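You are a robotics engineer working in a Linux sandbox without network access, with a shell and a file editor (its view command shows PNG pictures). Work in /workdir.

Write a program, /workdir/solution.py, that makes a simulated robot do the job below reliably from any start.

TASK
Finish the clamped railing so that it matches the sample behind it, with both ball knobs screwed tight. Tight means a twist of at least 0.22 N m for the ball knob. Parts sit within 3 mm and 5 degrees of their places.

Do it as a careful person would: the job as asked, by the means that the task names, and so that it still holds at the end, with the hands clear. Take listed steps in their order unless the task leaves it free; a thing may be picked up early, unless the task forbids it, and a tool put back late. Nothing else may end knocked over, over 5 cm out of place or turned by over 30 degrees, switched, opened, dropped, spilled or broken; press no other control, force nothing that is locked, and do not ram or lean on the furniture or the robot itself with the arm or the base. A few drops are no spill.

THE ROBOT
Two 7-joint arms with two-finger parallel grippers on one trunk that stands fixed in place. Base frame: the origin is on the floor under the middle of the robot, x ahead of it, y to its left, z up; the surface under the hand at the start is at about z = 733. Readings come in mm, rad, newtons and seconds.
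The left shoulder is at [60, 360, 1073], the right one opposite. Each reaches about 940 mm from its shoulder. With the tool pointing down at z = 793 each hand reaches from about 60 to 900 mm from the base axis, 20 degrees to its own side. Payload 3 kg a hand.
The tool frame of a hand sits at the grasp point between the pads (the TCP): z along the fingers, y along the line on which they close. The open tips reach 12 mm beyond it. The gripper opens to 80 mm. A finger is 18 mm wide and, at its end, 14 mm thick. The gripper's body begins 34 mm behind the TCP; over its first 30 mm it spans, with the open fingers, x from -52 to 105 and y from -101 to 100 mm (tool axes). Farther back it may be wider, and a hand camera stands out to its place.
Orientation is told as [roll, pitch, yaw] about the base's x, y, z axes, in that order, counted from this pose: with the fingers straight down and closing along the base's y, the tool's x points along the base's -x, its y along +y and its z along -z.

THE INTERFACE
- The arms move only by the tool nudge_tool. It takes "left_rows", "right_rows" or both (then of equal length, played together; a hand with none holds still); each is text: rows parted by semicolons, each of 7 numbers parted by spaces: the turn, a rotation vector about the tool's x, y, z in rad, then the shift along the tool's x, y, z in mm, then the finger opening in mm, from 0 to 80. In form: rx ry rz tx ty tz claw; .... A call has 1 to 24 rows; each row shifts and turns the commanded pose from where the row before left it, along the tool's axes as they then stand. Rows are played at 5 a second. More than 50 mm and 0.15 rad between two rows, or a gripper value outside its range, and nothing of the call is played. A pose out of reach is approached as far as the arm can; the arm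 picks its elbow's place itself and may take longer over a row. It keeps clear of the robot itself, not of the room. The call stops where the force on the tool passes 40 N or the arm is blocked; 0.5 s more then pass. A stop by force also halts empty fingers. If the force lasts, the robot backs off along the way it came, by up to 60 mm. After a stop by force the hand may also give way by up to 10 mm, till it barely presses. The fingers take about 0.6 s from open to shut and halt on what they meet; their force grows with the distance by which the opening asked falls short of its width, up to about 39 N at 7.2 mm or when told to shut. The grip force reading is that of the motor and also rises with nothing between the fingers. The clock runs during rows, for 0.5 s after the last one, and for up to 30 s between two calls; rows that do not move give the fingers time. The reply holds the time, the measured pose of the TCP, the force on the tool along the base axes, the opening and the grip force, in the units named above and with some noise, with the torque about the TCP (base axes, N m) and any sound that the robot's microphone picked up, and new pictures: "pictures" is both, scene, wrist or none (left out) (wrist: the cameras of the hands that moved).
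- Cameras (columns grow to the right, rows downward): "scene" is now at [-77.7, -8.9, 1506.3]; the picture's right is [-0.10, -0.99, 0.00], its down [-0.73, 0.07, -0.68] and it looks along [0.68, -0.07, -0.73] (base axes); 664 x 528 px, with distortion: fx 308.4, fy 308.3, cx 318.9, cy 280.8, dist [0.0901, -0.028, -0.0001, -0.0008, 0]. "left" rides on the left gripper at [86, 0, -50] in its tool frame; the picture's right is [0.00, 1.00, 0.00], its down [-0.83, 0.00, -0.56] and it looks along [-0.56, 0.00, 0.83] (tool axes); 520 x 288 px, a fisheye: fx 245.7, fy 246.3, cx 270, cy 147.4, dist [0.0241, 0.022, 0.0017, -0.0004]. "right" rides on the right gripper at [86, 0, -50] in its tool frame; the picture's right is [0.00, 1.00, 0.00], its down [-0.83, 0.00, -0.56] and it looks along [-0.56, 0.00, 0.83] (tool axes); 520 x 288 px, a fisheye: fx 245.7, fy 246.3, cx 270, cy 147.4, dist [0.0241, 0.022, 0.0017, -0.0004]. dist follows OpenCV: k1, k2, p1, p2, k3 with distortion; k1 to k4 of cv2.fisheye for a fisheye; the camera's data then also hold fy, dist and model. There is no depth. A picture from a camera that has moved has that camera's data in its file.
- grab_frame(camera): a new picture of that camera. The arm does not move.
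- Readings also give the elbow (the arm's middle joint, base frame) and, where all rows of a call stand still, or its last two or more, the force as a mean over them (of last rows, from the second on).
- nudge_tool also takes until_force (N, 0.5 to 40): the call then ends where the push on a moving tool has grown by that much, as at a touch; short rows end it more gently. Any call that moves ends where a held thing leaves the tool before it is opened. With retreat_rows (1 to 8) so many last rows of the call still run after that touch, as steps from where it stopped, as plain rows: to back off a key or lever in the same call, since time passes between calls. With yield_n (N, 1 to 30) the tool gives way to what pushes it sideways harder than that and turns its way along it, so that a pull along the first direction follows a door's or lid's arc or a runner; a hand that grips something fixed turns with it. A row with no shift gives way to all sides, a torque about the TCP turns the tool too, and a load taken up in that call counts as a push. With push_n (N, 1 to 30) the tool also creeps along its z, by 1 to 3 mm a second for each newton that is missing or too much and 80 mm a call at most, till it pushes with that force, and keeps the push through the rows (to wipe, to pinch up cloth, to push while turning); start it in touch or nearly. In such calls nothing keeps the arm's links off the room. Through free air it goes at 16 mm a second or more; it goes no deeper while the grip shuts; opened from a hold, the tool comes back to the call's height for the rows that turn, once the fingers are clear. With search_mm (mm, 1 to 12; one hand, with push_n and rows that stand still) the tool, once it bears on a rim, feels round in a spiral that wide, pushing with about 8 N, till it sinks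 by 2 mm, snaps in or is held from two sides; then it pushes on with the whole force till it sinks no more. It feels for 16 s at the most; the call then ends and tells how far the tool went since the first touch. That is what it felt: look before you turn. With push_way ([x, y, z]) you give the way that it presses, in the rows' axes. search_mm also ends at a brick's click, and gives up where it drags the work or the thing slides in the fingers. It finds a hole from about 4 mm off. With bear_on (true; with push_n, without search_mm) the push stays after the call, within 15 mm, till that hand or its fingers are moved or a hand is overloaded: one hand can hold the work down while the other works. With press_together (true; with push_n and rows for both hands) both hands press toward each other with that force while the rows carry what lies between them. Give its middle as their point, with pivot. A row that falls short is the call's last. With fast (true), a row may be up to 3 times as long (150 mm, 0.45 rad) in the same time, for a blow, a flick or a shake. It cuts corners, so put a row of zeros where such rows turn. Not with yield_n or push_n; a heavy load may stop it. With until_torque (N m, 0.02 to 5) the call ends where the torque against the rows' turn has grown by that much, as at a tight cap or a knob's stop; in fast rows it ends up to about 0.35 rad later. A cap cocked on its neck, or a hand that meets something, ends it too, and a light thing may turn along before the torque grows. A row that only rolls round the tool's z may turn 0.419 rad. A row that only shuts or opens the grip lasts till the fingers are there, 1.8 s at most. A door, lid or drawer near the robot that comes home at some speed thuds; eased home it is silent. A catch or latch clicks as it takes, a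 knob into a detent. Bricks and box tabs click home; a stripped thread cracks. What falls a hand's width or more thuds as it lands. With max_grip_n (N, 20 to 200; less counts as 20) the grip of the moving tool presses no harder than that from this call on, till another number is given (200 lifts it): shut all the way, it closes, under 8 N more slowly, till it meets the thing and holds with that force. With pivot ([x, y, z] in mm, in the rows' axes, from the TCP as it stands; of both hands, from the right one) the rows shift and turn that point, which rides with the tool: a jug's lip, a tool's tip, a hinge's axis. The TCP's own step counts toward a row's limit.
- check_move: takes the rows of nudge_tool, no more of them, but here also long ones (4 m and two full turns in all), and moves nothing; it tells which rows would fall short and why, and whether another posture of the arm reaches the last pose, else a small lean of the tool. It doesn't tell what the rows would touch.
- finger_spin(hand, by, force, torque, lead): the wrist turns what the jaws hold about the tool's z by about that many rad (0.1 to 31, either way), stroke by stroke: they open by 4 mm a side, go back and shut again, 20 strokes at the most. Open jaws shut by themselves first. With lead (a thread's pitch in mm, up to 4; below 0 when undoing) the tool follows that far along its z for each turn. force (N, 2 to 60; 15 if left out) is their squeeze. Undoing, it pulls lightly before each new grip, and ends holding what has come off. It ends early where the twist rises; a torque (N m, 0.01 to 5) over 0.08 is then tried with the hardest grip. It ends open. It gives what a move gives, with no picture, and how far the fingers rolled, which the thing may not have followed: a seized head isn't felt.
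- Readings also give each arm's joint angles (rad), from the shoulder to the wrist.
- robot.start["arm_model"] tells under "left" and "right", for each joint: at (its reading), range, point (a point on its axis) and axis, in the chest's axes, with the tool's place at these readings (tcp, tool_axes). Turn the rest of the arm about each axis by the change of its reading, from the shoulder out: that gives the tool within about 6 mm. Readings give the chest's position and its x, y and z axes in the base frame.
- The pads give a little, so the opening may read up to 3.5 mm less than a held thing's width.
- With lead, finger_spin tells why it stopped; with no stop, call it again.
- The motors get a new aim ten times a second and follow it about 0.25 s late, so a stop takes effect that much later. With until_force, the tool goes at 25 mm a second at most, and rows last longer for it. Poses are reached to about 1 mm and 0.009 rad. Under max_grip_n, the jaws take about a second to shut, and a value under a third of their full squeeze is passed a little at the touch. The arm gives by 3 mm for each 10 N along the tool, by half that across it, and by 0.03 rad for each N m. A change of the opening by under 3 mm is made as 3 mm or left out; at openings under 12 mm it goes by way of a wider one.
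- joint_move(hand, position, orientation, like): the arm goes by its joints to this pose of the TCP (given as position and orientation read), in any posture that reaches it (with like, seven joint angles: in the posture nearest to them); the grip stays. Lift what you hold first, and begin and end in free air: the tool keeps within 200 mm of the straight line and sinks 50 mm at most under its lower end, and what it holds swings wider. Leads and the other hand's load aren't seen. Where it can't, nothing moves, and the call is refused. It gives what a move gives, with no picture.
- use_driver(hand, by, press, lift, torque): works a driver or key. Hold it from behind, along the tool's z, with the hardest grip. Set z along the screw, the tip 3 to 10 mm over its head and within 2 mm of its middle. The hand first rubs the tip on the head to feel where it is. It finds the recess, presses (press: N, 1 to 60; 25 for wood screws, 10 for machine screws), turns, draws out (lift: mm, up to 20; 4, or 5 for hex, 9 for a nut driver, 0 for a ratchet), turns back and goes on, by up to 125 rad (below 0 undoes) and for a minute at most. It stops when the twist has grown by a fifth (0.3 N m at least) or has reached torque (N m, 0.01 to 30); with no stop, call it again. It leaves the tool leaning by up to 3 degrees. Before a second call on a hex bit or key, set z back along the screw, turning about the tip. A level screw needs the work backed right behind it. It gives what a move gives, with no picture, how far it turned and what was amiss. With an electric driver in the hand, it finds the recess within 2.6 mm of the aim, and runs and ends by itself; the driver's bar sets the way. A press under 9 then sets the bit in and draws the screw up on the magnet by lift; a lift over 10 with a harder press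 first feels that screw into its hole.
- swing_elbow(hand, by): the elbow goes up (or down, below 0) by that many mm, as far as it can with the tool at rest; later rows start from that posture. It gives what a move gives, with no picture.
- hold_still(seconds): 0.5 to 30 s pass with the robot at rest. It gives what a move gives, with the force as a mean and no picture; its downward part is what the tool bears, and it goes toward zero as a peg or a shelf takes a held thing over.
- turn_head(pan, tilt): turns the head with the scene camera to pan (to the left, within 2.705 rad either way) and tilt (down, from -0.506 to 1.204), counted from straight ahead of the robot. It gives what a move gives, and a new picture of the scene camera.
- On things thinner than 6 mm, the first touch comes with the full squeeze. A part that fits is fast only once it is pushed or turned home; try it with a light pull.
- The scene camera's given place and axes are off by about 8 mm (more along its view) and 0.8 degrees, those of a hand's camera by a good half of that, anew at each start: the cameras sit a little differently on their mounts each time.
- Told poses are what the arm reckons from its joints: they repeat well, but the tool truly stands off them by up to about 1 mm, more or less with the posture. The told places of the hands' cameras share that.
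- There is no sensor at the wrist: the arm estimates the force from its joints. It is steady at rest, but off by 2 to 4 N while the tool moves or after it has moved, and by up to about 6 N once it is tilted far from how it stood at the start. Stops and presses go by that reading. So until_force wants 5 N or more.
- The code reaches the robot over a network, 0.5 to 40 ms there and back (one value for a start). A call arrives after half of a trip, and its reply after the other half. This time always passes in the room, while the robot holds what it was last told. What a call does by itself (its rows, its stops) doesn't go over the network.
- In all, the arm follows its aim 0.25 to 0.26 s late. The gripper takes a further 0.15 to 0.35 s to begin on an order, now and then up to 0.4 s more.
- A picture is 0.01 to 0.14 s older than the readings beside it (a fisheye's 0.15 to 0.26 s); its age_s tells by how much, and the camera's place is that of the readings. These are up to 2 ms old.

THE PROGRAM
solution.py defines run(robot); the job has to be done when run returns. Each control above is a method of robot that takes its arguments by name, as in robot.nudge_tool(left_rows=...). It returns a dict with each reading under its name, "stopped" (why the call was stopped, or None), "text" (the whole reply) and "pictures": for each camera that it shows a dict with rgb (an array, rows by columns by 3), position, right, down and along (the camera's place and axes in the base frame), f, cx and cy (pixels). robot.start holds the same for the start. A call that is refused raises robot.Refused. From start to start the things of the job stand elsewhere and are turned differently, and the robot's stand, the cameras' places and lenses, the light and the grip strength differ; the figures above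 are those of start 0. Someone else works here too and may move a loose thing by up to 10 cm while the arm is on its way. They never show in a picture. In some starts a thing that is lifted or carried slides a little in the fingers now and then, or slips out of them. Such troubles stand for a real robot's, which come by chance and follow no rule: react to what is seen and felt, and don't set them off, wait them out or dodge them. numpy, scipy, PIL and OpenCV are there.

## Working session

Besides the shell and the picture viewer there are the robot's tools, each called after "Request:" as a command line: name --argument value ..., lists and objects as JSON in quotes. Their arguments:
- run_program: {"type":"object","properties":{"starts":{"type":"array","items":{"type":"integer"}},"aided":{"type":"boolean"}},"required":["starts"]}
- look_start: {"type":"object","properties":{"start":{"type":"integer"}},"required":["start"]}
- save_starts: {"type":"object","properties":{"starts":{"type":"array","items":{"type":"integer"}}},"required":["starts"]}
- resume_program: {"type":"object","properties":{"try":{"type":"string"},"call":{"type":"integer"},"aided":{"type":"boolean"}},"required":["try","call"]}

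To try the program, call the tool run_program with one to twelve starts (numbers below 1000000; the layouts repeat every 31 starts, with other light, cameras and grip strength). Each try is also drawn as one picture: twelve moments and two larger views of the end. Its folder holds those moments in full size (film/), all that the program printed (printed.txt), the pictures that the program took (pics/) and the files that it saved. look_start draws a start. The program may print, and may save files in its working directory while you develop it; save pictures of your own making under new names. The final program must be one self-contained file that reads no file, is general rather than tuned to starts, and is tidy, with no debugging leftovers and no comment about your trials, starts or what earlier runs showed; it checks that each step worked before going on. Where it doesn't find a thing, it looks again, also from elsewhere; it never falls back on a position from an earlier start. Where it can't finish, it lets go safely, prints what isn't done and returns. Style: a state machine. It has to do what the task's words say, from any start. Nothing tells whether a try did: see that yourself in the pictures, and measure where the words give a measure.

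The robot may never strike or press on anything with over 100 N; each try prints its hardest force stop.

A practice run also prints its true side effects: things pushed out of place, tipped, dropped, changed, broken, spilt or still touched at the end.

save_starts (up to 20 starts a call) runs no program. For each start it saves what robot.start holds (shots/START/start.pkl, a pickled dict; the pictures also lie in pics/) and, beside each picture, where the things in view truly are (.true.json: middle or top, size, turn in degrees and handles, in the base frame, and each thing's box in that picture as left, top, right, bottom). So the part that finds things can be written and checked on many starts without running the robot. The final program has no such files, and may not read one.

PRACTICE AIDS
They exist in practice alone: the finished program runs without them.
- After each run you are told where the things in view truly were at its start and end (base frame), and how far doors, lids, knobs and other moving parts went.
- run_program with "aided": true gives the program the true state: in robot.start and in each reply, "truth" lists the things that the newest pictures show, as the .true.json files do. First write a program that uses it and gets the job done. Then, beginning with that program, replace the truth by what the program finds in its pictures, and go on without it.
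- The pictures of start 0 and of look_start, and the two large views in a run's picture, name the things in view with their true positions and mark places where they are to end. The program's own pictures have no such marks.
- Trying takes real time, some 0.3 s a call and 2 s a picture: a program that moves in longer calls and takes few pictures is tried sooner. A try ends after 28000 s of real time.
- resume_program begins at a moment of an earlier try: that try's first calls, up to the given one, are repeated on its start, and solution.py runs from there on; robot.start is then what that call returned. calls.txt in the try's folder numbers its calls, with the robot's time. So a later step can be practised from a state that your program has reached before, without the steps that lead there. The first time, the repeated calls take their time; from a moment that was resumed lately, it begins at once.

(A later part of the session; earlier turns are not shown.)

View /workdir/dev/a.png

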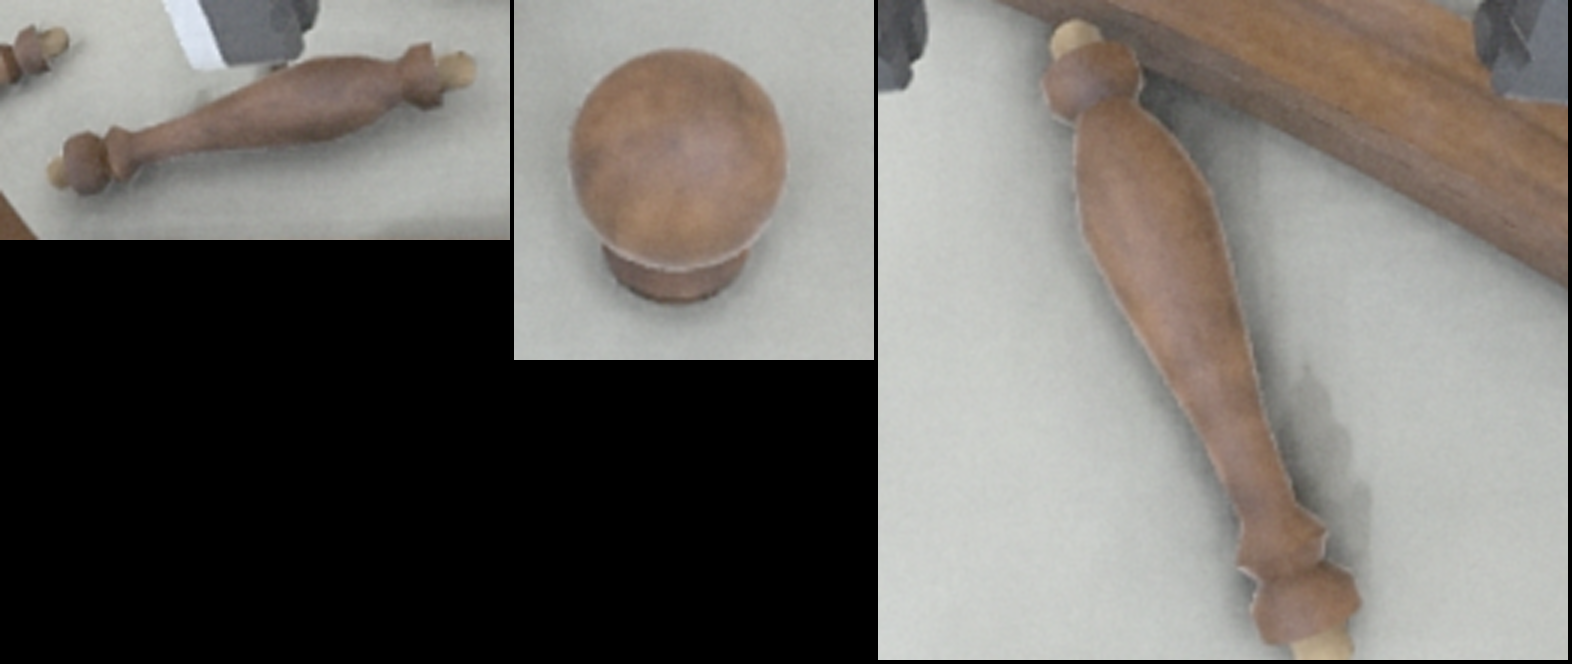

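```bash
cd /workdir && ls -la . dev dev/src && wc -l dev/src/*.py && cat dev/build.py
```

```text
.:
total 84
drwxr-xr-x  7 agent agent  4096 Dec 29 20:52 .
drwxr-xr-x 22 root  root   4096 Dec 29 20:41 ..
drwxr-xr-x  3 agent agent  4096 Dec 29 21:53 dev
drwxr-xr-x  2 agent agent  4096 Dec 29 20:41 pics
drwxr-xr-x 23 agent agent  4096 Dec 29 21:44 runs
drwxr-xr-x 33 agent agent  4096 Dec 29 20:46 shots
-rw-r--r--  1 agent agent 52743 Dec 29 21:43 solution.py
drwxr-xr-x  3 agent agent  4096 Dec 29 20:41 start0

dev:
total 9088
drwxr-xr-x 3 agent agent    4096 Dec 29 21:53 .
drwxr-xr-x 7 agent agent    4096 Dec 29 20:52 ..
-rw-r--r-- 1 agent agent    3150 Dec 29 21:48 S.py
-rw-r--r-- 1 agent agent  620053 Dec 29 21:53 a.png
-rw-r--r-- 1 agent agent 1613479 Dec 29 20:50 b.png
-rw-r--r-- 1 agent agent     388 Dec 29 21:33 build.py
-rw-r--r-- 1 agent agent    1925 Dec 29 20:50 cam0.py
-rw-r--r-- 1 agent agent    1446 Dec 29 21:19 col.py
-rw-r--r-- 1 agent agent    1366 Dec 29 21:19 col2.py
-rw-r--r-- 1 agent agent     176 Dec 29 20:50 d0.npy
-rw-r--r-- 1 agent agent    1130 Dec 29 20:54 kin0.py
-rw-r--r-- 1 agent agent    1985 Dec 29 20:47 lib0.py
-rw-r--r-- 1 agent agent 3589511 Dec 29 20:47 m0.png
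-rw-r--r-- 1 agent agent 3368463 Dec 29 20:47 m1.png
-rw-r--r-- 1 agent agent    2994 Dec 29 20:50 m1.py
-rw-r--r-- 1 agent agent     909 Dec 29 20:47 mont.py
drwxr-xr-x 2 agent agent    4096 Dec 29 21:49 src
-rw-r--r-- 1 agent agent    1950 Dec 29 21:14 t1.py
-rw-r--r-- 1 agent agent    1273 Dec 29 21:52 t10.py
-rw-r--r-- 1 agent agent    1296 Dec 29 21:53 t11.py
-rw-r--r-- 1 agent agent     779 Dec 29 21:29 t2.py
-rw-r--r-- 1 agent agent     788 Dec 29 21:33 t3.py
-rw-r--r-- 1 agent agent    1199 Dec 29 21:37 t4.py
-rw-r--r-- 1 agent agent     964 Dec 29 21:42 t5.py
-rw-r--r-- 1 agent agent    1529 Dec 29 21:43 t6.py
-rw-r--r-- 1 agent agent     638 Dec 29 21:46 t7.py
-rw-r--r-- 1 agent agent    1663 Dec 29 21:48 t8.py
-rw-r--r-- 1 agent agent    1096 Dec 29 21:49 t9.py
-rw-r--r-- 1 agent agent    1321 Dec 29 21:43 tail_collect.py
-rw-r--r-- 1 agent agent     605 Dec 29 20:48 tile.py

dev/src:
total 80
drwxr-xr-x 2 agent agent  4096 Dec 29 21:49 .
drwxr-xr-x 3 agent agent  4096 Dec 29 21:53 ..
-rw-r--r-- 1 agent agent  2549 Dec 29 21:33 01_base.py
-rw-r--r-- 1 agent agent  8088 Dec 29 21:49 02_shapes.py
-rw-r--r-- 1 agent agent 12147 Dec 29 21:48 03_view.py
-rw-r--r-- 1 agent agent 10754 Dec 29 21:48 04_find.py
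-rw-r--r-- 1 agent agent 10082 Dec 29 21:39 05_arm.py
-rw-r--r-- 1 agent agent  8941 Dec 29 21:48 06_grips.py
-rw-r--r-- 1 agent agent  9791 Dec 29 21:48 07_rig.py
   91 dev/src/01_base.py
  172 dev/src/02_shapes.py
  246 dev/src/03_view.py
  201 dev/src/04_find.py
  183 dev/src/05_arm.py
  179 dev/src/06_grips.py
  176 dev/src/07_rig.py
 1248 total
import glob,sys
def source(dev=None):
    s='\n\n'.join(open(f).read().rstrip('\n')+'\n' for f in sorted(glob.glob('/workdir/dev/src/*.py')))
    for d in dev or []: s+='\n\n'+open(f'/workdir/dev/{d}.py').read()
    return s
if __name__=='__main__':
    s=source(sys.argv[1:]); compile(s,'solution.py','exec'); open('/workdir/solution.py','w').write(s); print(len(s.split('\n')),'lines')
```

```bash
cd /workdir && cat dev/src/01_base.py dev/src/02_shapes.py
```

```text
"""Finish a clamped railing so that it matches the sample behind it.

The robot finds the frame, calibrates its cameras on it, reads the order of the balusters from the
sample and finds the loose parts. Each part is then picked and taken to its place. A part that no
grip takes there directly is first laid down where one does. Lengths are mm, angles rad, and poses
4 x 4 matrices in the base frame.
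"""
import itertools
from dataclasses import dataclass, field

import cv2
import numpy as np
from scipy.spatial import ConvexHull
from scipy.spatial.transform import Rotation

HANDS = ("left", "right")
TABLE = 733.0
UP = np.array([0.0, 0.0, 1.0])
TOOL_DOWN = np.diag([-1.0, 1.0, -1.0])


class Setback(Exception):
    """A step did not work; the job goes on from a new look at the table."""


# ---------------------------------------------------------------- geometry

def unit(v):
    return v / (np.linalg.norm(v, axis=-1, keepdims=True) + 1e-12)


def turn(vector):
    vector = np.asarray(vector, float)
    return Rotation.from_rotvec(vector.reshape(-1, 3)).as_matrix().reshape(vector.shape + (3,))


def turn_vector(matrix):
    return Rotation.from_matrix(matrix.reshape(-1, 3, 3)).as_rotvec().reshape(matrix.shape[:-1])


def yawed(angle):
    return turn(np.multiply.outer(angle, UP))


def wrapped(angle):
    return (angle + np.pi) % (2 * np.pi) - np.pi


def angle_between(a, b):
    return np.arctan2(np.linalg.norm(np.cross(a, b), axis=-1), np.sum(a * b, axis=-1))


def shortest_turn(a, b):
    """The rotation vector that takes direction a to direction b."""
    return unit(np.cross(a, b)) * angle_between(a, b)[..., None]


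def pose(position=(0, 0, 0), rotation=np.eye(3)):
    position = np.asarray(position, float)
    out = np.zeros(np.broadcast_shapes(position.shape[:-1], rotation.shape[:-2]) + (4, 4))
    out[..., :3, :3], out[..., :3, 3], out[..., 3, 3] = rotation, position, 1
    return out


def place(poses):
    return poses[..., :3, 3]


def axes(poses):
    return poses[..., :3, :3]


def inverse(poses):
    return np.linalg.inv(poses)


def shifted(poses, offset):
    return pose(place(poses) + offset, axes(poses))


def carried(poses, points):
    """Points given in the axes of one or many poses, in the outer frame."""
    return points @ np.swapaxes(axes(poses), -1, -2) + place(poses)[..., None, :]


def grid(*ranges):
    return np.stack(np.meshgrid(*ranges, indexing="ij"), -1).reshape(-1, len(ranges)).astype(float)


def ramp(value, low, high):
    return np.clip((value - low) / (high - low), 0, 1)
# ---------------------------------------------------------------- shapes of the things

class Piece:
    """A convex solid of one colour, with points along its edges and the two faces that meet there."""

    def __init__(self, corners, colour, spacing):
        self.corners, self.colour = corners, colour
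        self.low, self.high = corners.min(0), corners.max(0)
        hull = ConvexHull(corners)
        self.planes = np.unique(hull.equations.round(5), axis=0)
        rows = []
        for face, (normal, others) in enumerate(zip(hull.equations[:, :3], hull.neighbors)):
            for side, other in enumerate(others):
                if other > face and normal @ hull.equations[other, :3] < 0.9999:
                    a, b = corners[np.delete(hull.simplices[face], side)]
                    count = max(1, round(np.linalg.norm(b - a) / spacing))
                    for share in (np.arange(count) + 0.5) / count:
                        rows.append([a + share * (b - a), unit(b - a), normal, hull.equations[other, :3]])
        self.edges = np.array(rows)


def block(low, high, colour, spacing=6.0):
    return Piece(grid(*zip(low, high)), colour, spacing)


def turned(profile, colour, x=0.0, z=0.0):
    """A solid of revolution about the z axis from (height, radius) pairs."""
    ring = np.linspace(0, 2 * np.pi, 20, endpoint=False)
    corners = [[x + 1.006 * r * np.cos(a), 1.006 * r * np.sin(a), z + s] for s, r in profile for a in ring]
    return Piece(np.array(corners), colour, 3.5)


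def mirrored(profile):
    return [(-s, r) for s, r in profile]


class Shape:
    """A union of convex pieces; holes are (x, y, z, radius) in faces that look along z."""

    def __init__(self, name, pieces, holes=(), round_=False):
        self.name, self.pieces, self.round = name, pieces, round_
        self.holes = np.array(holes, float).reshape(-1, 4)
        self.edges = np.concatenate([p.edges for p in pieces])
        self.edge_colours = np.concatenate([[p.colour] * len(p.edges) for p in pieces])
        points = np.concatenate([p.corners for p in pieces] + [self.edges[:, 0]])
        self.skin = points[np.unique(np.round(points / 5), axis=0, return_index=True)[1]]
        self.cloud = points[np.unique(np.round(points / 12), axis=0, return_index=True)[1]]
        self.middles = pose([(p.low + p.high) / 2 for p in pieces])
        self.halves = np.array([(p.high - p.low) / 2 for p in pieces])


TENON = [(75, 7), (86, 7), (89, 4.5)]
COLLAR = [(61, 9), (67, 13), (75, 13)]


def baluster(name, colour, runs):
    ends = [turned(TENON, "pale"), turned(mirrored(TENON), "pale")]
    return Shape(name, ends + [turned(run, colour) for run in runs + [COLLAR, mirrored(COLLAR)]], round_=True)


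VASE = baluster("brown baluster", "brown", [
    [(-61, 8.5), (-50, 13.5), (-40, 16), (-31, 17), (-15, 15), (0, 12.3), (15, 9.5)],
    [(15, 9.5), (30, 7.8)], [(30, 7.8), (47, 7)], [(47, 7), (56, 11.5), (61, 9)]])
BOBBIN_HALF = [[(16, 9), (22, 13), (28, 8)], [(28, 8), (55, 8), (61, 9)]]
BOBBIN = baluster("teal baluster", "teal", BOBBIN_HALF + [mirrored(run) for run in BOBBIN_HALF]
                  + [[(-16, 9), (-8, 14), (8, 14), (16, 9)]])
BALL = [(20 * np.sin(a), 20 * np.cos(a)) for a in np.radians(np.arange(-63, 82, 18))] + [(20, 0.5)]
KNOB = Shape("ball knob", [turned(BALL, "brown"), turned([(-28, 15), (-22, 15), (-17, 10)], "brown")], round_=True)
KNOB_BASE = 28.0

POST_X, SLOT_X = 178.0, 56.0 * np.arange(-2, 3)
FRAME_FOOT, POST_TOP, STUD_TOP = 36.0, 150.0, 188.0
RAIL = Shape("top rail", [block((-200, -23, -13), (200, 23, 13), "brown")],
             holes=[(x, 0, 13, 8.5) for x in (-POST_X, POST_X)])


def frame_pieces():
    """Bottom rail and posts, with the origin in the mouth of the middle hole and x along the rail."""
    return [block((-200, -25, -FRAME_FOOT), (200, 25, 0), "brown")] + [
        block((x - 17, -17, 0), (x + 17, 17, POST_TOP), "brown") for x in (-POST_X, POST_X)]


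FRAME = Shape("frame", frame_pieces() + [piece for x in (-POST_X, POST_X) for piece in (
    turned([(POST_TOP, 8), (171, 8), (174, 5.5)], "pale", x),
    turned([(174, 4), (STUD_TOP, 4)], "steel", x),
    block((x + np.sign(x) * 22 - 4, -28, -FRAME_FOOT), (x + np.sign(x) * 22 + 4, 28, -2), "steel"),
    block((x + np.sign(x) * 34 - 22, -32, -FRAME_FOOT), (x + np.sign(x) * 34 + 22, 32, 4 - FRAME_FOOT), "steel"))],
    holes=[(x, 0, 0, 7.2) for x in SLOT_X])
SAMPLE_FOOT = 94.0
SAMPLE = Shape("sample", frame_pieces() + [
    block((-200, -23, POST_TOP), (200, 23, 176), "brown"),
    block((-210, -50, -SAMPLE_FOOT), (210, 50, -FRAME_FOOT), "pale"),
    block((-130, -17, 0), (130, 17, POST_TOP), "other")]
    + [turned(BALL, "brown", x, 176 + KNOB_BASE) for x in (-POST_X, POST_X)])
LONG_RACK = Shape("rack", [block((-100, -20, -10), (100, 20, 10), "pale")])
SHORT_RACK = Shape("rack", [block((-65, -20, -10), (65, 20, 10), "pale")])


@dataclass(eq=False)
class Thing:
    shape: Shape
    pose: np.ndarray
    failures: int = 0


LYING = {VASE: (16.0, -0.04), BOBBIN: (14.0, 0.0), KNOB: (20.0, 0.19)}
STANDING = {BOBBIN: 95.0, KNOB: KNOB_BASE, RAIL: 13.0, LONG_RACK: 10.0, SHORT_RACK: 10.0}


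def resting(shape, x, y, yaw, lying):
    """Poses of a thing at rest on the table."""
    height, rise = LYING[shape] if lying else (STANDING[shape], 1.0)
    return pose(np.stack(np.broadcast_arrays(x, y, TABLE + height), -1), yawed(yaw) @ turn([0, -np.arccos(rise), 0]))


def seat(shape, frame, x=0.0):
    """The pose of a part in the finished railing, x mm along the frame."""
    return frame @ pose([x, 0, {RAIL: POST_TOP + 13, KNOB: POST_TOP + 26 + KNOB_BASE}.get(shape, 75)])


def solids(things):
    """The boxes round the pieces of some things, as poses and half sizes."""
    return (np.concatenate([t.pose @ t.shape.middles for t in things] + [np.zeros((0, 4, 4))]),
            np.concatenate([t.shape.halves for t in things] + [np.zeros((0, 3))]))


def joined(*boxes):
    return tuple(np.concatenate(part) for part in zip(*boxes))


def hidden(eyes, points, boxes, margin=1.0):
    """Which lines of sight from the eyes to the points pass through one of the boxes."""
    eyes, points = np.broadcast_arrays(eyes, points)
    back, half = inverse(boxes[0]), boxes[1][:, None] + margin
    start = carried(back, eyes.reshape(-1, 3))
    way = carried(back, points.reshape(-1, 3)) - start
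    way[np.abs(way) < 1e-9] = 1e-9
    a, b = (-half - start) / way, (half - start) / way
    enter, leave = np.minimum(a, b).max(-1), np.maximum(a, b).min(-1)
    return ((enter < leave) & (enter < 1) & (leave > 0)).any(0).reshape(points.shape[:-1])


# ---------------------------------------------------------------- shape of a hand, in tool axes

HAND_CAMERA = pose([86, 0, -51], np.array([[0, 1, 0], [-0.827, 0, -0.562], [-0.562, 0, 0.827]]).T)
HAND_BODY = np.array([[(-32, -102, -100), (32, 102, -34)], [(-52, -16, -85), (-32, 16, -45)],
                      [(32, -14, -85), (106, 14, -34)], [(-48, -55, -165), (48, 55, -100)]], float)


def box_skin(low, high, spacing):
    points = grid(*[np.linspace(a, b, int(np.ceil((b - a) / spacing)) + 1) for a, b in zip(low, high)])
    return points[(np.isclose(points, low) | np.isclose(points, high))[:, :2].any(1) | np.isclose(points[:, 2], high[2])]


BODY_CLOUD = np.concatenate([box_skin(low, high, step) for (low, high), step in zip(HAND_BODY, (12, 16, 15, 25))])


def finger_cloud(opening):
    rings = [(12, 9, 14), (2, 9, 14), (-8, 9.5, 16), (-20, 10, 21), (-34, 10.5, 26)]
    return np.array([[x * width, side * (opening / 2 + y * thick), z] for z, width, thick in rings
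                     for x in (-1, 0, 1) for y in (0, 0.5, 1) for side in (-1, 1)])


def hand_cloud(opening):
    return np.concatenate([finger_cloud(opening), BODY_CLOUD])


def hand_boxes(tool, opening):
    """What a hand hides from a camera: the fingers and the body."""
    middles = [(0, side * (opening / 2 + y), z) for side in (-1, 1) for y, z in ((7, 0), (14, -23))] + [(0, 0, -67)]
    halves = [(10, 8, 13), (11, 15, 11)] * 2 + [(32, 102, 33)]
    return tool @ pose(middles), np.array(halves, float)
```

```bash
cd /workdir && cat dev/src/03_view.py dev/src/04_find.py
```

```text
# ---------------------------------------------------------------- cameras and pictures

@dataclass
class Camera:
    """What is learnt about a camera: the colour of the table in it, and how it sits off its told pose."""
    spread: np.ndarray
    white: np.ndarray = None
    offset: np.ndarray = field(default_factory=lambda: np.zeros(6))


def tint(rgb, colour):
    """How much a colour, taken relative to the table's, looks like a material (0 to 1)."""
    logs = np.log(np.maximum(rgb, 0) + 0.02)
    red, yellow = logs[..., 0] - logs[..., 1], logs[..., 1] - logs[..., 2]
    if colour == "brown":
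        return ramp(red - 0.45 * yellow, 0.06, 0.14)
    if colour == "teal":
        return ramp(-red, 0.08, 0.22)
    return ramp(red + yellow, 0.2, 0.34) * ramp(red, 0.04, 0.1) * ramp(-red, -0.36, -0.26)


def told_pose(picture):
    left, _, right = np.linalg.svd(np.array([picture["right"], picture["down"], picture["along"]], float).T)
    return pose(picture["position"], left @ right)


class View:
    """A picture with its camera's pose and lens, and the boxes of the robot that may hide things in it."""

    def __init__(self, picture, told, camera, robot_boxes):
        self.told, self.camera, self.robot_boxes = told, camera, robot_boxes
        self.focal = np.array([picture["f"], picture.get("fy", picture["f"])])
        self.centre = np.array([picture["cx"], picture["cy"]])
        self.dist = np.append(picture.get("dist", []), np.zeros(5))
        self.fisheye = picture.get("model") == "fisheye"
        self.rgb = np.asarray(picture["rgb"], np.float32)
        if camera.white is None:
            table = grid(np.arange(350, 900, 20), np.arange(-500, 500, 20), [TABLE])
            pixels, seen = self.project(table)
            seen &= ~hidden(self.eye, table, robot_boxes, 10)
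            camera.white = np.median(self.sample(pixels[seen]), axis=0)
        self.rgb = self.rgb / camera.white

    @property
    def pose(self):
        return self.told @ pose(self.camera.offset[:3], turn(self.camera.offset[3:]))

    @property
    def eye(self):
        return place(self.pose)

    def project(self, points):
        """The pixels of points, and which of them lie in the picture."""
        own = self.pose
        x, y, z = np.moveaxis((points - place(own)) @ axes(own), -1, 0)
        k = self.dist
        if self.fisheye:
            radius = np.hypot(x, y) + 1e-9
            angle = np.arctan2(radius, z)
            scale = angle * np.polyval([k[3], k[2], k[1], k[0], 1], angle ** 2) / radius
            flat, ahead = np.stack([x * scale, y * scale], -1), angle < 1.3
        else:
            x, y = x / np.maximum(z, 1), y / np.maximum(z, 1)
            r2 = x * x + y * y
            scale = np.polyval([k[4], k[1], k[0], 1], r2)
            flat = np.stack([x * scale + 2 * k[2] * x * y + k[3] * (r2 + 2 * x * x),
                             y * scale + k[2] * (r2 + 2 * y * y) + 2 * k[3] * x * y], -1)
            ahead = (z > 1) & (r2 < 2)
        pixels = flat * self.focal + self.centre
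        size = np.array(self.rgb.shape[1::-1])
        return pixels, ahead & ((pixels > 3) & (pixels < size - 4)).all(-1)

    def sample(self, pixels, image=None):
        """The picture, or an image of its size, between its pixels."""
        image = self.rgb if image is None else image
        count = pixels[..., 0].size
        flat = np.zeros((count // 1024 + 1, 1024, 2), np.float32)
        flat.reshape(-1, 2)[:count] = np.clip(pixels.reshape(-1, 2), -1, 2000)
        out = cv2.remap(image, flat, None, cv2.INTER_LINEAR, borderMode=cv2.BORDER_REPLICATE)
        return out.reshape((-1,) + image.shape[2:])[:count].reshape(pixels.shape[:-1] + image.shape[2:])

    def tinted(self, colour):
        return tint(cv2.GaussianBlur(self.rgb, (0, 0), 0.7), colour).astype(np.float32)

    def mm_per_pixel(self, points):
        return np.linalg.norm(points - self.eye, axis=-1) / self.focal[0]


# ---------------------------------------------------------------- fitting a shape to its edges

def outline(shape, eye):
    """Points on a shape's outline and on the rims of its holes, with tangents, outward ways and colours."""
    points, tangents, first, second = np.moveaxis(shape.edges, 1, 0)
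    sight = points - eye
    keep = (np.sum(sight * first, 1) * np.sum(sight * second, 1) < 0) & np.isin(shape.edge_colours, list(CHROMA))
    points, tangents, colours = points[keep], tangents[keep], shape.edge_colours[keep]
    outward = unit(np.cross(tangents, sight[keep]))
    outward *= np.sign(np.sum(outward * (first + second)[keep], 1))[:, None]
    rays = points + outward * (0.6 + 0.004 * np.linalg.norm(sight[keep], axis=1))[:, None] - eye
    free = np.ones(len(points), bool)
    for piece in shape.pieces:
        slope, height = rays @ piece.planes[:, :3].T, piece.planes @ np.append(eye, 1)
        meet = -height / np.where(np.abs(slope) < 1e-9, 1e-9, slope)
        free &= np.where(slope < 0, meet, 0).max(1) > np.where(slope >= 0, meet, np.inf).min(1)
    parts = [(points[free], tangents[free], outward[free], colours[free])]
    ring = yawed(np.linspace(0, 2 * np.pi, 20, endpoint=False))
    for hole in shape.holes:
        if unit(eye - hole[:3])[2] > 0.35:
            rim = hole[:3] + hole[3] * ring[:, :, 0]
            seen = ~hidden(eye, rim + 2 * UP, (shape.middles, shape.halves), 0.5)
            parts.append((rim[seen], ring[seen, :, 1], ring[seen, :, 0], np.full(seen.sum(), "hole")))
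    return [np.concatenate(column) for column in zip(*parts)]


CHROMA = {"brown": np.array([1, -1.45, 0.45]), "teal": np.array([-1, 1, 0]), "pale": np.array([0.6, 0, -0.6])}


@dataclass
class Edges:
    """Outline points of a shape in one view and where the picture has an edge beside each."""
    view: View
    points: np.ndarray
    normals: np.ndarray
    targets: np.ndarray
    weights: np.ndarray
    due: np.ndarray

    def misses(self, at):
        return np.sum((self.view.project(carried(at, self.points))[0] - self.targets) * self.normals, 1)


def find_edges(view, shape, at, boxes, reach):
    """Looks across a shape's outline, reach mm either way, for a step from its colour to another."""
    points, tangents, outward, colours = outline(shape, carried(inverse(at), view.eye[None])[0])
    world = carried(at, points)
    pixels, seen = view.project(world)
    seen[seen] = ~hidden(view.eye, world[seen], joined(boxes, view.robot_boxes))
    points, tangents, outward, colours, world, pixels = (
        column[seen] for column in (points, tangents, outward, colours, world, pixels))
    along = unit(view.project(carried(at, points + 0.1 * tangents))[0] - pixels)
    normals = along[:, ::-1] * [1, -1]
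    normals *= np.sign(np.sum(normals * (view.project(carried(at, points + 0.1 * outward))[0] - pixels), 1))[:, None]
    span = np.clip(reach / view.mm_per_pixel(world), 1.5, 24)
    steps = np.arange(-2 * np.ceil(span.max(initial=2)) - 6, 2 * np.ceil(span.max(initial=2)) + 7) / 2
    lines = pixels[:, None] + steps[:, None] * normals[:, None]
    rgb = sum(view.sample(lines + side * along[:, None]) for side in (-1, 0, 1)) / 3
    count = len(steps) - 12

    def window(*offsets):
        return sum(rgb[:, 6 + k:6 + k + count] for k in offsets) / len(offsets)

    inner, outer, step = window(-5, -4, -3, -2), window(2, 3, 4, 5), window(-2, -1) - window(1, 2)
    gate, strength = np.zeros((2,) + inner.shape[:2])
    for colour in np.unique(colours):
        own = colours == colour
        if colour == "hole":
            gate[own] = ramp(1 - inner[own, :, 0] / (outer[own, :, 0] + 0.01), 0.15, 0.4)
            strength[own] = np.maximum(-step[own, :, 0], 0)
        else:
            gate[own] = ramp(tint(inner[own], colour) - tint(outer[own], colour), 0.15, 0.7)
            strength[own] = np.maximum(step[own] @ CHROMA[colour], 0) + 0.25 * np.abs(step[own].mean(-1))
    offsets = steps[6:-6]
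    peak = np.zeros(gate.shape, bool)
    peak[:, 1:-1] = (strength[:, 1:-1] >= strength[:, :-2]) & (strength[:, 1:-1] > strength[:, 2:])
    near = np.abs(offsets) / span[:, None]
    merit = gate * np.sqrt(strength) * peak * np.exp(-0.7 * near ** 2) * (near <= 1)
    best, row = np.clip(merit.argmax(1), 1, count - 2), np.arange(len(points))
    before, top, after = (strength[row, best + k] for k in (-1, 0, 1))
    found = offsets[best] + 0.25 * np.clip((after - before) / (2 * top - before - after + 1e-9), -1, 1)
    weights = gate[row, best] * (merit[row, best] > 0)
    alike = np.zeros(len(points))
    for colour in set(colours) & set(CHROMA):
        alike[colours == colour] = tint(outer[colours == colour, count // 2], colour)
    behind = hidden(view.eye, world + 600 * unit(world - view.eye), boxes) & (alike > 0.5)
    return Edges(view, points, normals, pixels + found[:, None] * normals, weights, ~behind)


@dataclass
class Fit:
    pose: np.ndarray
    support: float
    count: int
    error: float


def nudged(at, step):
    return pose(place(at) + step[:3], turn(step[3:]) @ axes(at))


def fit_shape(shape, guess, views, boxes, prior, reaches=(12, 7, 4, 2.5), calibrate=()):
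    """Moves a shape, and the mounts of the cameras to calibrate, till its outline lies on the edges.

    prior(pose) gives residuals, in standard deviations, for what is known without the pictures.
    """
    at, swell = guess, 0.0
    for reach in reaches:
        found = [e for e in (find_edges(view, shape, at, boxes, reach) for view in views) if len(e.points)]
        if not found:
            return Fit(guess, 0.0, 0, np.inf)
        scales = np.concatenate([np.clip(0.35 * reach / e.view.mm_per_pixel(carried(at, e.points)), 0.7, 8) for e in found])
        weights = np.concatenate([e.weights / np.sqrt(1 + e.weights.sum() / 60) for e in found])

        def residuals(step):
            mounts = [camera.offset for camera in calibrate]
            for k, camera in enumerate(calibrate):
                camera.offset = mounts[k] + step[7 + 6 * k:13 + 6 * k]
            moved = nudged(at, step[:6])
            out = np.concatenate([e.misses(moved) + swell + step[6] for e in found]
                                 + [prior(moved), [(swell + step[6]) / 0.15], step[:6] / [30, 30, 30, 0.5, 0.5, 0.5]]
                                 + [camera.offset / camera.spread for camera in calibrate])
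            for camera, mount in zip(calibrate, mounts):
                camera.offset = mount
            return out

        probes = np.array([0.05] * 3 + [5e-4] * 3 + [0.05] + ([0.05] * 3 + [2e-4] * 3) * len(calibrate))
        base = residuals(0 * probes)
        slopes = np.stack([(residuals(probe) - base) / probe.sum() for probe in np.diag(probes)], 1)
        step, trust = 0 * probes, np.ones(len(base))
        for loose in (2, 1.5, 1, 1, 1):
            trust[:len(weights)] = weights / (1 + ((base + slopes @ step)[:len(weights)] / (loose * scales)) ** 2) ** 2
            step = -np.linalg.solve((slopes.T * trust) @ slopes, (slopes.T * trust) @ base)
        at, swell = nudged(at, step[:6]), swell + step[6]
        for k, camera in enumerate(calibrate):
            camera.offset = camera.offset + step[7 + 6 * k:13 + 6 * k]
    good = np.concatenate([e.weights > 0.3 for e in found]) & (np.abs(base + slopes @ step)[:len(weights)] < 1.5 * scales)
    due = good | np.concatenate([e.due for e in found])
    spread = np.linalg.inv((slopes.T * trust) @ slopes)[:3, :3]
    return Fit(at, good.sum() / max(due.sum(), 1), int(good.sum()), float(np.sqrt(np.linalg.eigvalsh(spread)[-1])))


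def near_prior(known, shift, twist):
    """A pose lies near a known one, by so many mm along and rad about its own axes."""
    back = inverse(known)

    def prior(at):
        change = back @ at
        return np.concatenate([place(change) / shift, turn_vector(axes(change)) / twist])
    return prior


def level_prior(height, axis_rise=1.0, give=0.7):
    """A thing rests with its origin at this height and its z axis rising by this sine."""
    def prior(at):
        lean = at[:2, 2] if axis_rise == 1 else [at[2, 2] - axis_rise]
        return np.append(np.divide(lean, 0.006 * give), (at[2, 3] - height) / give)
    return prior
# ---------------------------------------------------------------- finding things

def tint_at(views, points, colour):
    """How much some points show a colour, in each view; and in which views they can be seen."""
    shown, seen = [], []
    for view in views:
        pixels, inside = view.project(points)
        shown.append(view.sample(pixels, view.tinted(colour)))
        seen.append(inside)
    return np.array(shown), np.array(seen)


def distinct_best(poses, scores, count, apart):
    best = []
    for k in np.argsort(-scores)[:4000]:
        if all(np.linalg.norm(place(poses[k]) - place(other)) > apart for other in best):
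            best.append(poses[k])
        if len(best) == count:
            break
    return best


def likely_poses(views, poses, inside, outside, colour, count):
    """The poses at which some points of a thing show its colour most, and points beside it least."""
    shown, seen = tint_at(views, carried(poses, np.concatenate([inside, outside])), colour)
    mean = (shown * seen).sum(0) / (seen.sum(0) + 0.2)
    return distinct_best(poses, mean[:, :len(inside)].mean(1) - mean[:, len(inside):].mean(1), count, 25)


def crosswise_poses(xs, ys, height):
    x, y, yaw = grid(xs, ys, np.radians(np.arange(60, 121, 6))).T
    return pose(np.stack([x, y, 0 * x + height], 1), yawed(yaw))


FRAME_INSIDE = np.concatenate([grid(np.arange(-140, 141, 56), [0], [-8]), grid([-POST_X, POST_X], [0], [30, 80, 130])])
FRAME_OUTSIDE = np.concatenate([grid([-215, -140, 140, 215], [0], [70, 125]), grid([-120, 0, 120], [45], [-FRAME_FOOT])])


def find_frame(view):
    """The frame's pose in a picture of the whole table, or None."""
    height = TABLE + FRAME_FOOT
    poses = crosswise_poses(np.arange(500, 900, 12), np.arange(-600, 601, 12), height)
    fits = [fit_shape(FRAME, guess, [view], solids([]), level_prior(height), (20, 14, 9, 6))
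            for guess in likely_poses([view], poses, FRAME_INSIDE, FRAME_OUTSIDE, "brown", 5)]
    best = max(fits, key=lambda fit: fit.support)
    return best.pose if best.support > 0.55 and best.count > 100 else None


def find_sample(views, frame):
    """The pose of the finished railing that stands behind the frame, or None."""
    height = TABLE + SAMPLE_FOOT
    x, y, _ = place(frame)
    poses = crosswise_poses(x + np.arange(130, 450, 12), y + np.arange(-350, 351, 12), height)
    inside = np.concatenate([FRAME_INSIDE, grid(np.arange(-160, 161, 64), [0], [163]), grid([-POST_X, POST_X], [0], [204])])
    outside = np.concatenate([grid([-222, -145, 145, 222], [0], [80, 115]), grid([-120, 0, 120], [0], [205])])
    boxes = solids([Thing(FRAME, frame)])
    fits = [fit_shape(SAMPLE, guess, views, boxes, level_prior(height, give=2), (18, 12, 7, 4))
            for guess in likely_poses(views[:1], poses, inside, outside, "brown", 3)]
    best = max(fits, key=lambda fit: fit.support)
    return best.pose if best.support > 0.45 else None


def read_sample(views, sample, boxes):
    """The shape of the sample's baluster in each slot and whether its foot is down; None if unclear."""
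    def share(points, colour):
        shown, seen = tint_at(views, points, colour)
        weights = np.array([inside * ~hidden(view.eye, points, joined(boxes, view.robot_boxes)) / view.mm_per_pixel(points) ** 2
                            * (abs(unit(view.eye - points[0]) @ sample[:3, 0]) < 0.6) for view, inside in zip(views, seen)])
        return (shown * weights).sum() / weights.sum() if weights.sum() > 0.2 else np.nan

    pattern = []
    for x in SLOT_X:
        middle = carried(sample, grid([x], [0], np.arange(40, 101, 10)))
        brown, teal = share(middle, "brown"), share(middle, "teal")
        low, high = (share(carried(sample, grid([x - 12.5, x + 12.5], [0], 75 + s + np.arange(-8, 9, 4))), "brown") for s in (-31, 31))
        if teal > brown + 0.3:
            pattern.append((BOBBIN, True))
        elif brown > teal + 0.3 and abs(low - high) > 0.2:
            pattern.append((VASE, low > high))
        else:
            return None
    return pattern


def settle(shape, guess, views, boxes, reaches=(12, 7, 4, 2.5)):
    """Fits a loose part: as resting on the table, unless its edges show that it is propped up or tilted."""
    free = fit_shape(shape, guess, views, boxes, near_prior(guess, 15, 0.3), reaches)
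    if shape in LYING and abs(guess[2, 2]) < 0.7:
        height, rise = LYING[shape]
    else:
        height, rise = STANDING.get(shape, guess[2, 3] - TABLE), 1
    level = fit_shape(shape, guess if free.support < 0.6 else free.pose, views, boxes, level_prior(TABLE + height, rise), reaches[1:])
    return level if level.count >= 0.93 * free.count else free


class TableMap:
    """The colours that some views show just above the table, without the things already known."""
    CELL, HEIGHT = 3.0, TABLE + 16

    def __init__(self, views, centre, known):
        self.views, self.corner = views, centre[:2] - [450, 660]
        self.size = (290, 440)
        points = grid(*[self.corner[k] + self.CELL * np.arange(self.size[k]) for k in (0, 1)], [self.HEIGHT])
        self.points = points.reshape(*self.size, 3)
        self.tints, self.weights = {colour: [] for colour in CHROMA}, []
        for view in views:
            pixels, seen = view.project(self.points)
            for colour, maps in self.tints.items():
                maps.append(view.sample(pixels, view.tinted(colour)))
            steepness = unit(view.eye - self.points)[..., 2]
            self.weights.append((seen * ramp(steepness, 0.2, 0.7) / view.mm_per_pixel(self.points)).astype(np.float32))
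            self.blank(view, self.weights[-1], carried(view.robot_boxes[0], view.robot_boxes[1][:, None] * grid(*[(-1, 1)] * 3)))
        for thing in known:
            self.explain(thing)

    def blank(self, view, weights, pieces):
        eye = view.eye
        for corners in pieces:
            if corners[:, 2].min() < eye[2] - 10:
                stretch = (eye[2] - self.HEIGHT) / np.maximum(eye[2] - corners[:, 2:], 10)
                cells = (eye[:2] + (corners[:, :2] - eye[:2]) * stretch - self.corner) / self.CELL
                hull = cv2.convexHull(np.round(cells[:, ::-1]).astype(np.int32))
                cv2.fillConvexPoly(weights, hull, 0)
                cv2.polylines(weights, [hull], True, 0, 2)

    def explain(self, thing):
        for view, weights in zip(self.views, self.weights):
            self.blank(view, weights, [carried(thing.pose, piece.corners) for piece in thing.shape.pieces])

    def evidence(self, colour):
        """From -1 where the views deny a thing of this colour to 1 where they all show one; 0 if unseen."""
        total = sum(self.weights)
        shown = sum(w * t for w, t in zip(self.weights, self.tints[colour]))
        return (2 * shown / (shown + 2.5 * (total - shown) + 1e-6) - 1) * total / (total + 0.05)

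    def guesses(self, shape, colour, lying, count):
        """The resting poses at which a shape covers most of a colour and has least of it round it."""
        evidence, best, best_yaw = self.evidence(colour), np.full(self.size, -np.inf), np.zeros(self.size)
        radius = int(np.abs(shape.skin).max() / self.CELL) + 6
        yaws = [0] if shape is KNOB else np.radians(np.arange(0, 360, 6) if shape is VASE else np.arange(0, 180, 4))
        for yaw in yaws:
            body, at = np.zeros((2 * radius + 1,) * 2, np.float32), resting(shape, 0, 0, yaw, lying)
            for piece in shape.pieces:
                if piece.colour == colour:
                    cells = carried(at, piece.corners)[:, 1::-1] / self.CELL + radius
                    cv2.fillConvexPoly(body, cv2.convexHull(np.round(cells).astype(np.int32)), 1)
            ring = cv2.dilate(body, np.ones((9, 9))) - cv2.dilate(body, np.ones((3, 3)))
            score = cv2.filter2D(evidence, -1, body / body.sum() - 0.5 * ring / ring.sum(), borderType=cv2.BORDER_CONSTANT)
            best_yaw[score > best], best = yaw, np.maximum(best, score)
        near = np.flatnonzero(best > 0.15)
        if not len(near):
            return []
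        x, y, _ = self.points.reshape(-1, 3)[near].T
        return distinct_best(resting(shape, x, y, best_yaw.ravel()[near], lying), best.ravel()[near], count, 30)

    def standing_guesses(self, colour, height, count):
        """Places where a baluster of this colour may stand with its middle at a height."""
        feet = self.points[::2, ::2].reshape(-1, 3) * [1, 1, 0] + height * UP
        shown, seen = tint_at(self.views, feet[:, None] + grid([0], [0], [-55, -22, 0, 22, 65]), colour)
        return distinct_best(pose(feet), ((shown * seen).sum(0) / (seen.sum(0) + 0.5)).mean(1), count, 30)


def overlaps(shape, at, things):
    """Whether the core of a part at this pose would lie inside other things."""
    boxes, halves = solids(things)
    inner = carried(inverse(boxes), carried(at, place(shape.middles)))
    return (np.abs(inner) < halves[:, None] - 3).all(-1).any(0).mean() > 0.2


def trusted(fit):
    return fit.support > 0.55 and fit.count >= 25


def find_parts(views, frame, known, wanted):
    """Finds things of the wanted shapes on the table, the plainest first."""
    table, found, wanted = TableMap(views, place(frame), known), [], list(wanted)
    for least in (0.75, 0.55):
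        for shape in (BOBBIN, LONG_RACK, SHORT_RACK, RAIL, KNOB, VASE):
            colour = shape.pieces[-1].colour
            while shape in wanted:
                guesses = table.guesses(shape, colour, shape in (VASE, BOBBIN), 3)
                if shape is BOBBIN:
                    guesses += table.standing_guesses(colour, TABLE + STANDING[BOBBIN], 3 + sum(t.shape is shape for t in known))
                if shape is VASE:
                    guesses += [pose(place(g), yawed(np.pi) @ axes(g)) for g in guesses]
                boxes, best = solids(known + found), None
                for guess in guesses:
                    if not overlaps(shape, guess, known + found):
                        near = sorted(views, key=lambda view: np.linalg.norm(view.eye - place(guess))
                                      + 1e4 * (not view.project(place(guess))[1]))[:7]
                        fit = settle(shape, guess, near, boxes)
                        if trusted(fit) and fit.support > least and not overlaps(shape, fit.pose, known + found):
                            best = fit if best is None or fit.support > best.support else best
                            if shape is not VASE or fit.support > 0.88:
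                                break
                if best is None:
                    break
                found.append(Thing(shape, best.pose))
                table.explain(found[-1])
                wanted.remove(shape)
    return found
```

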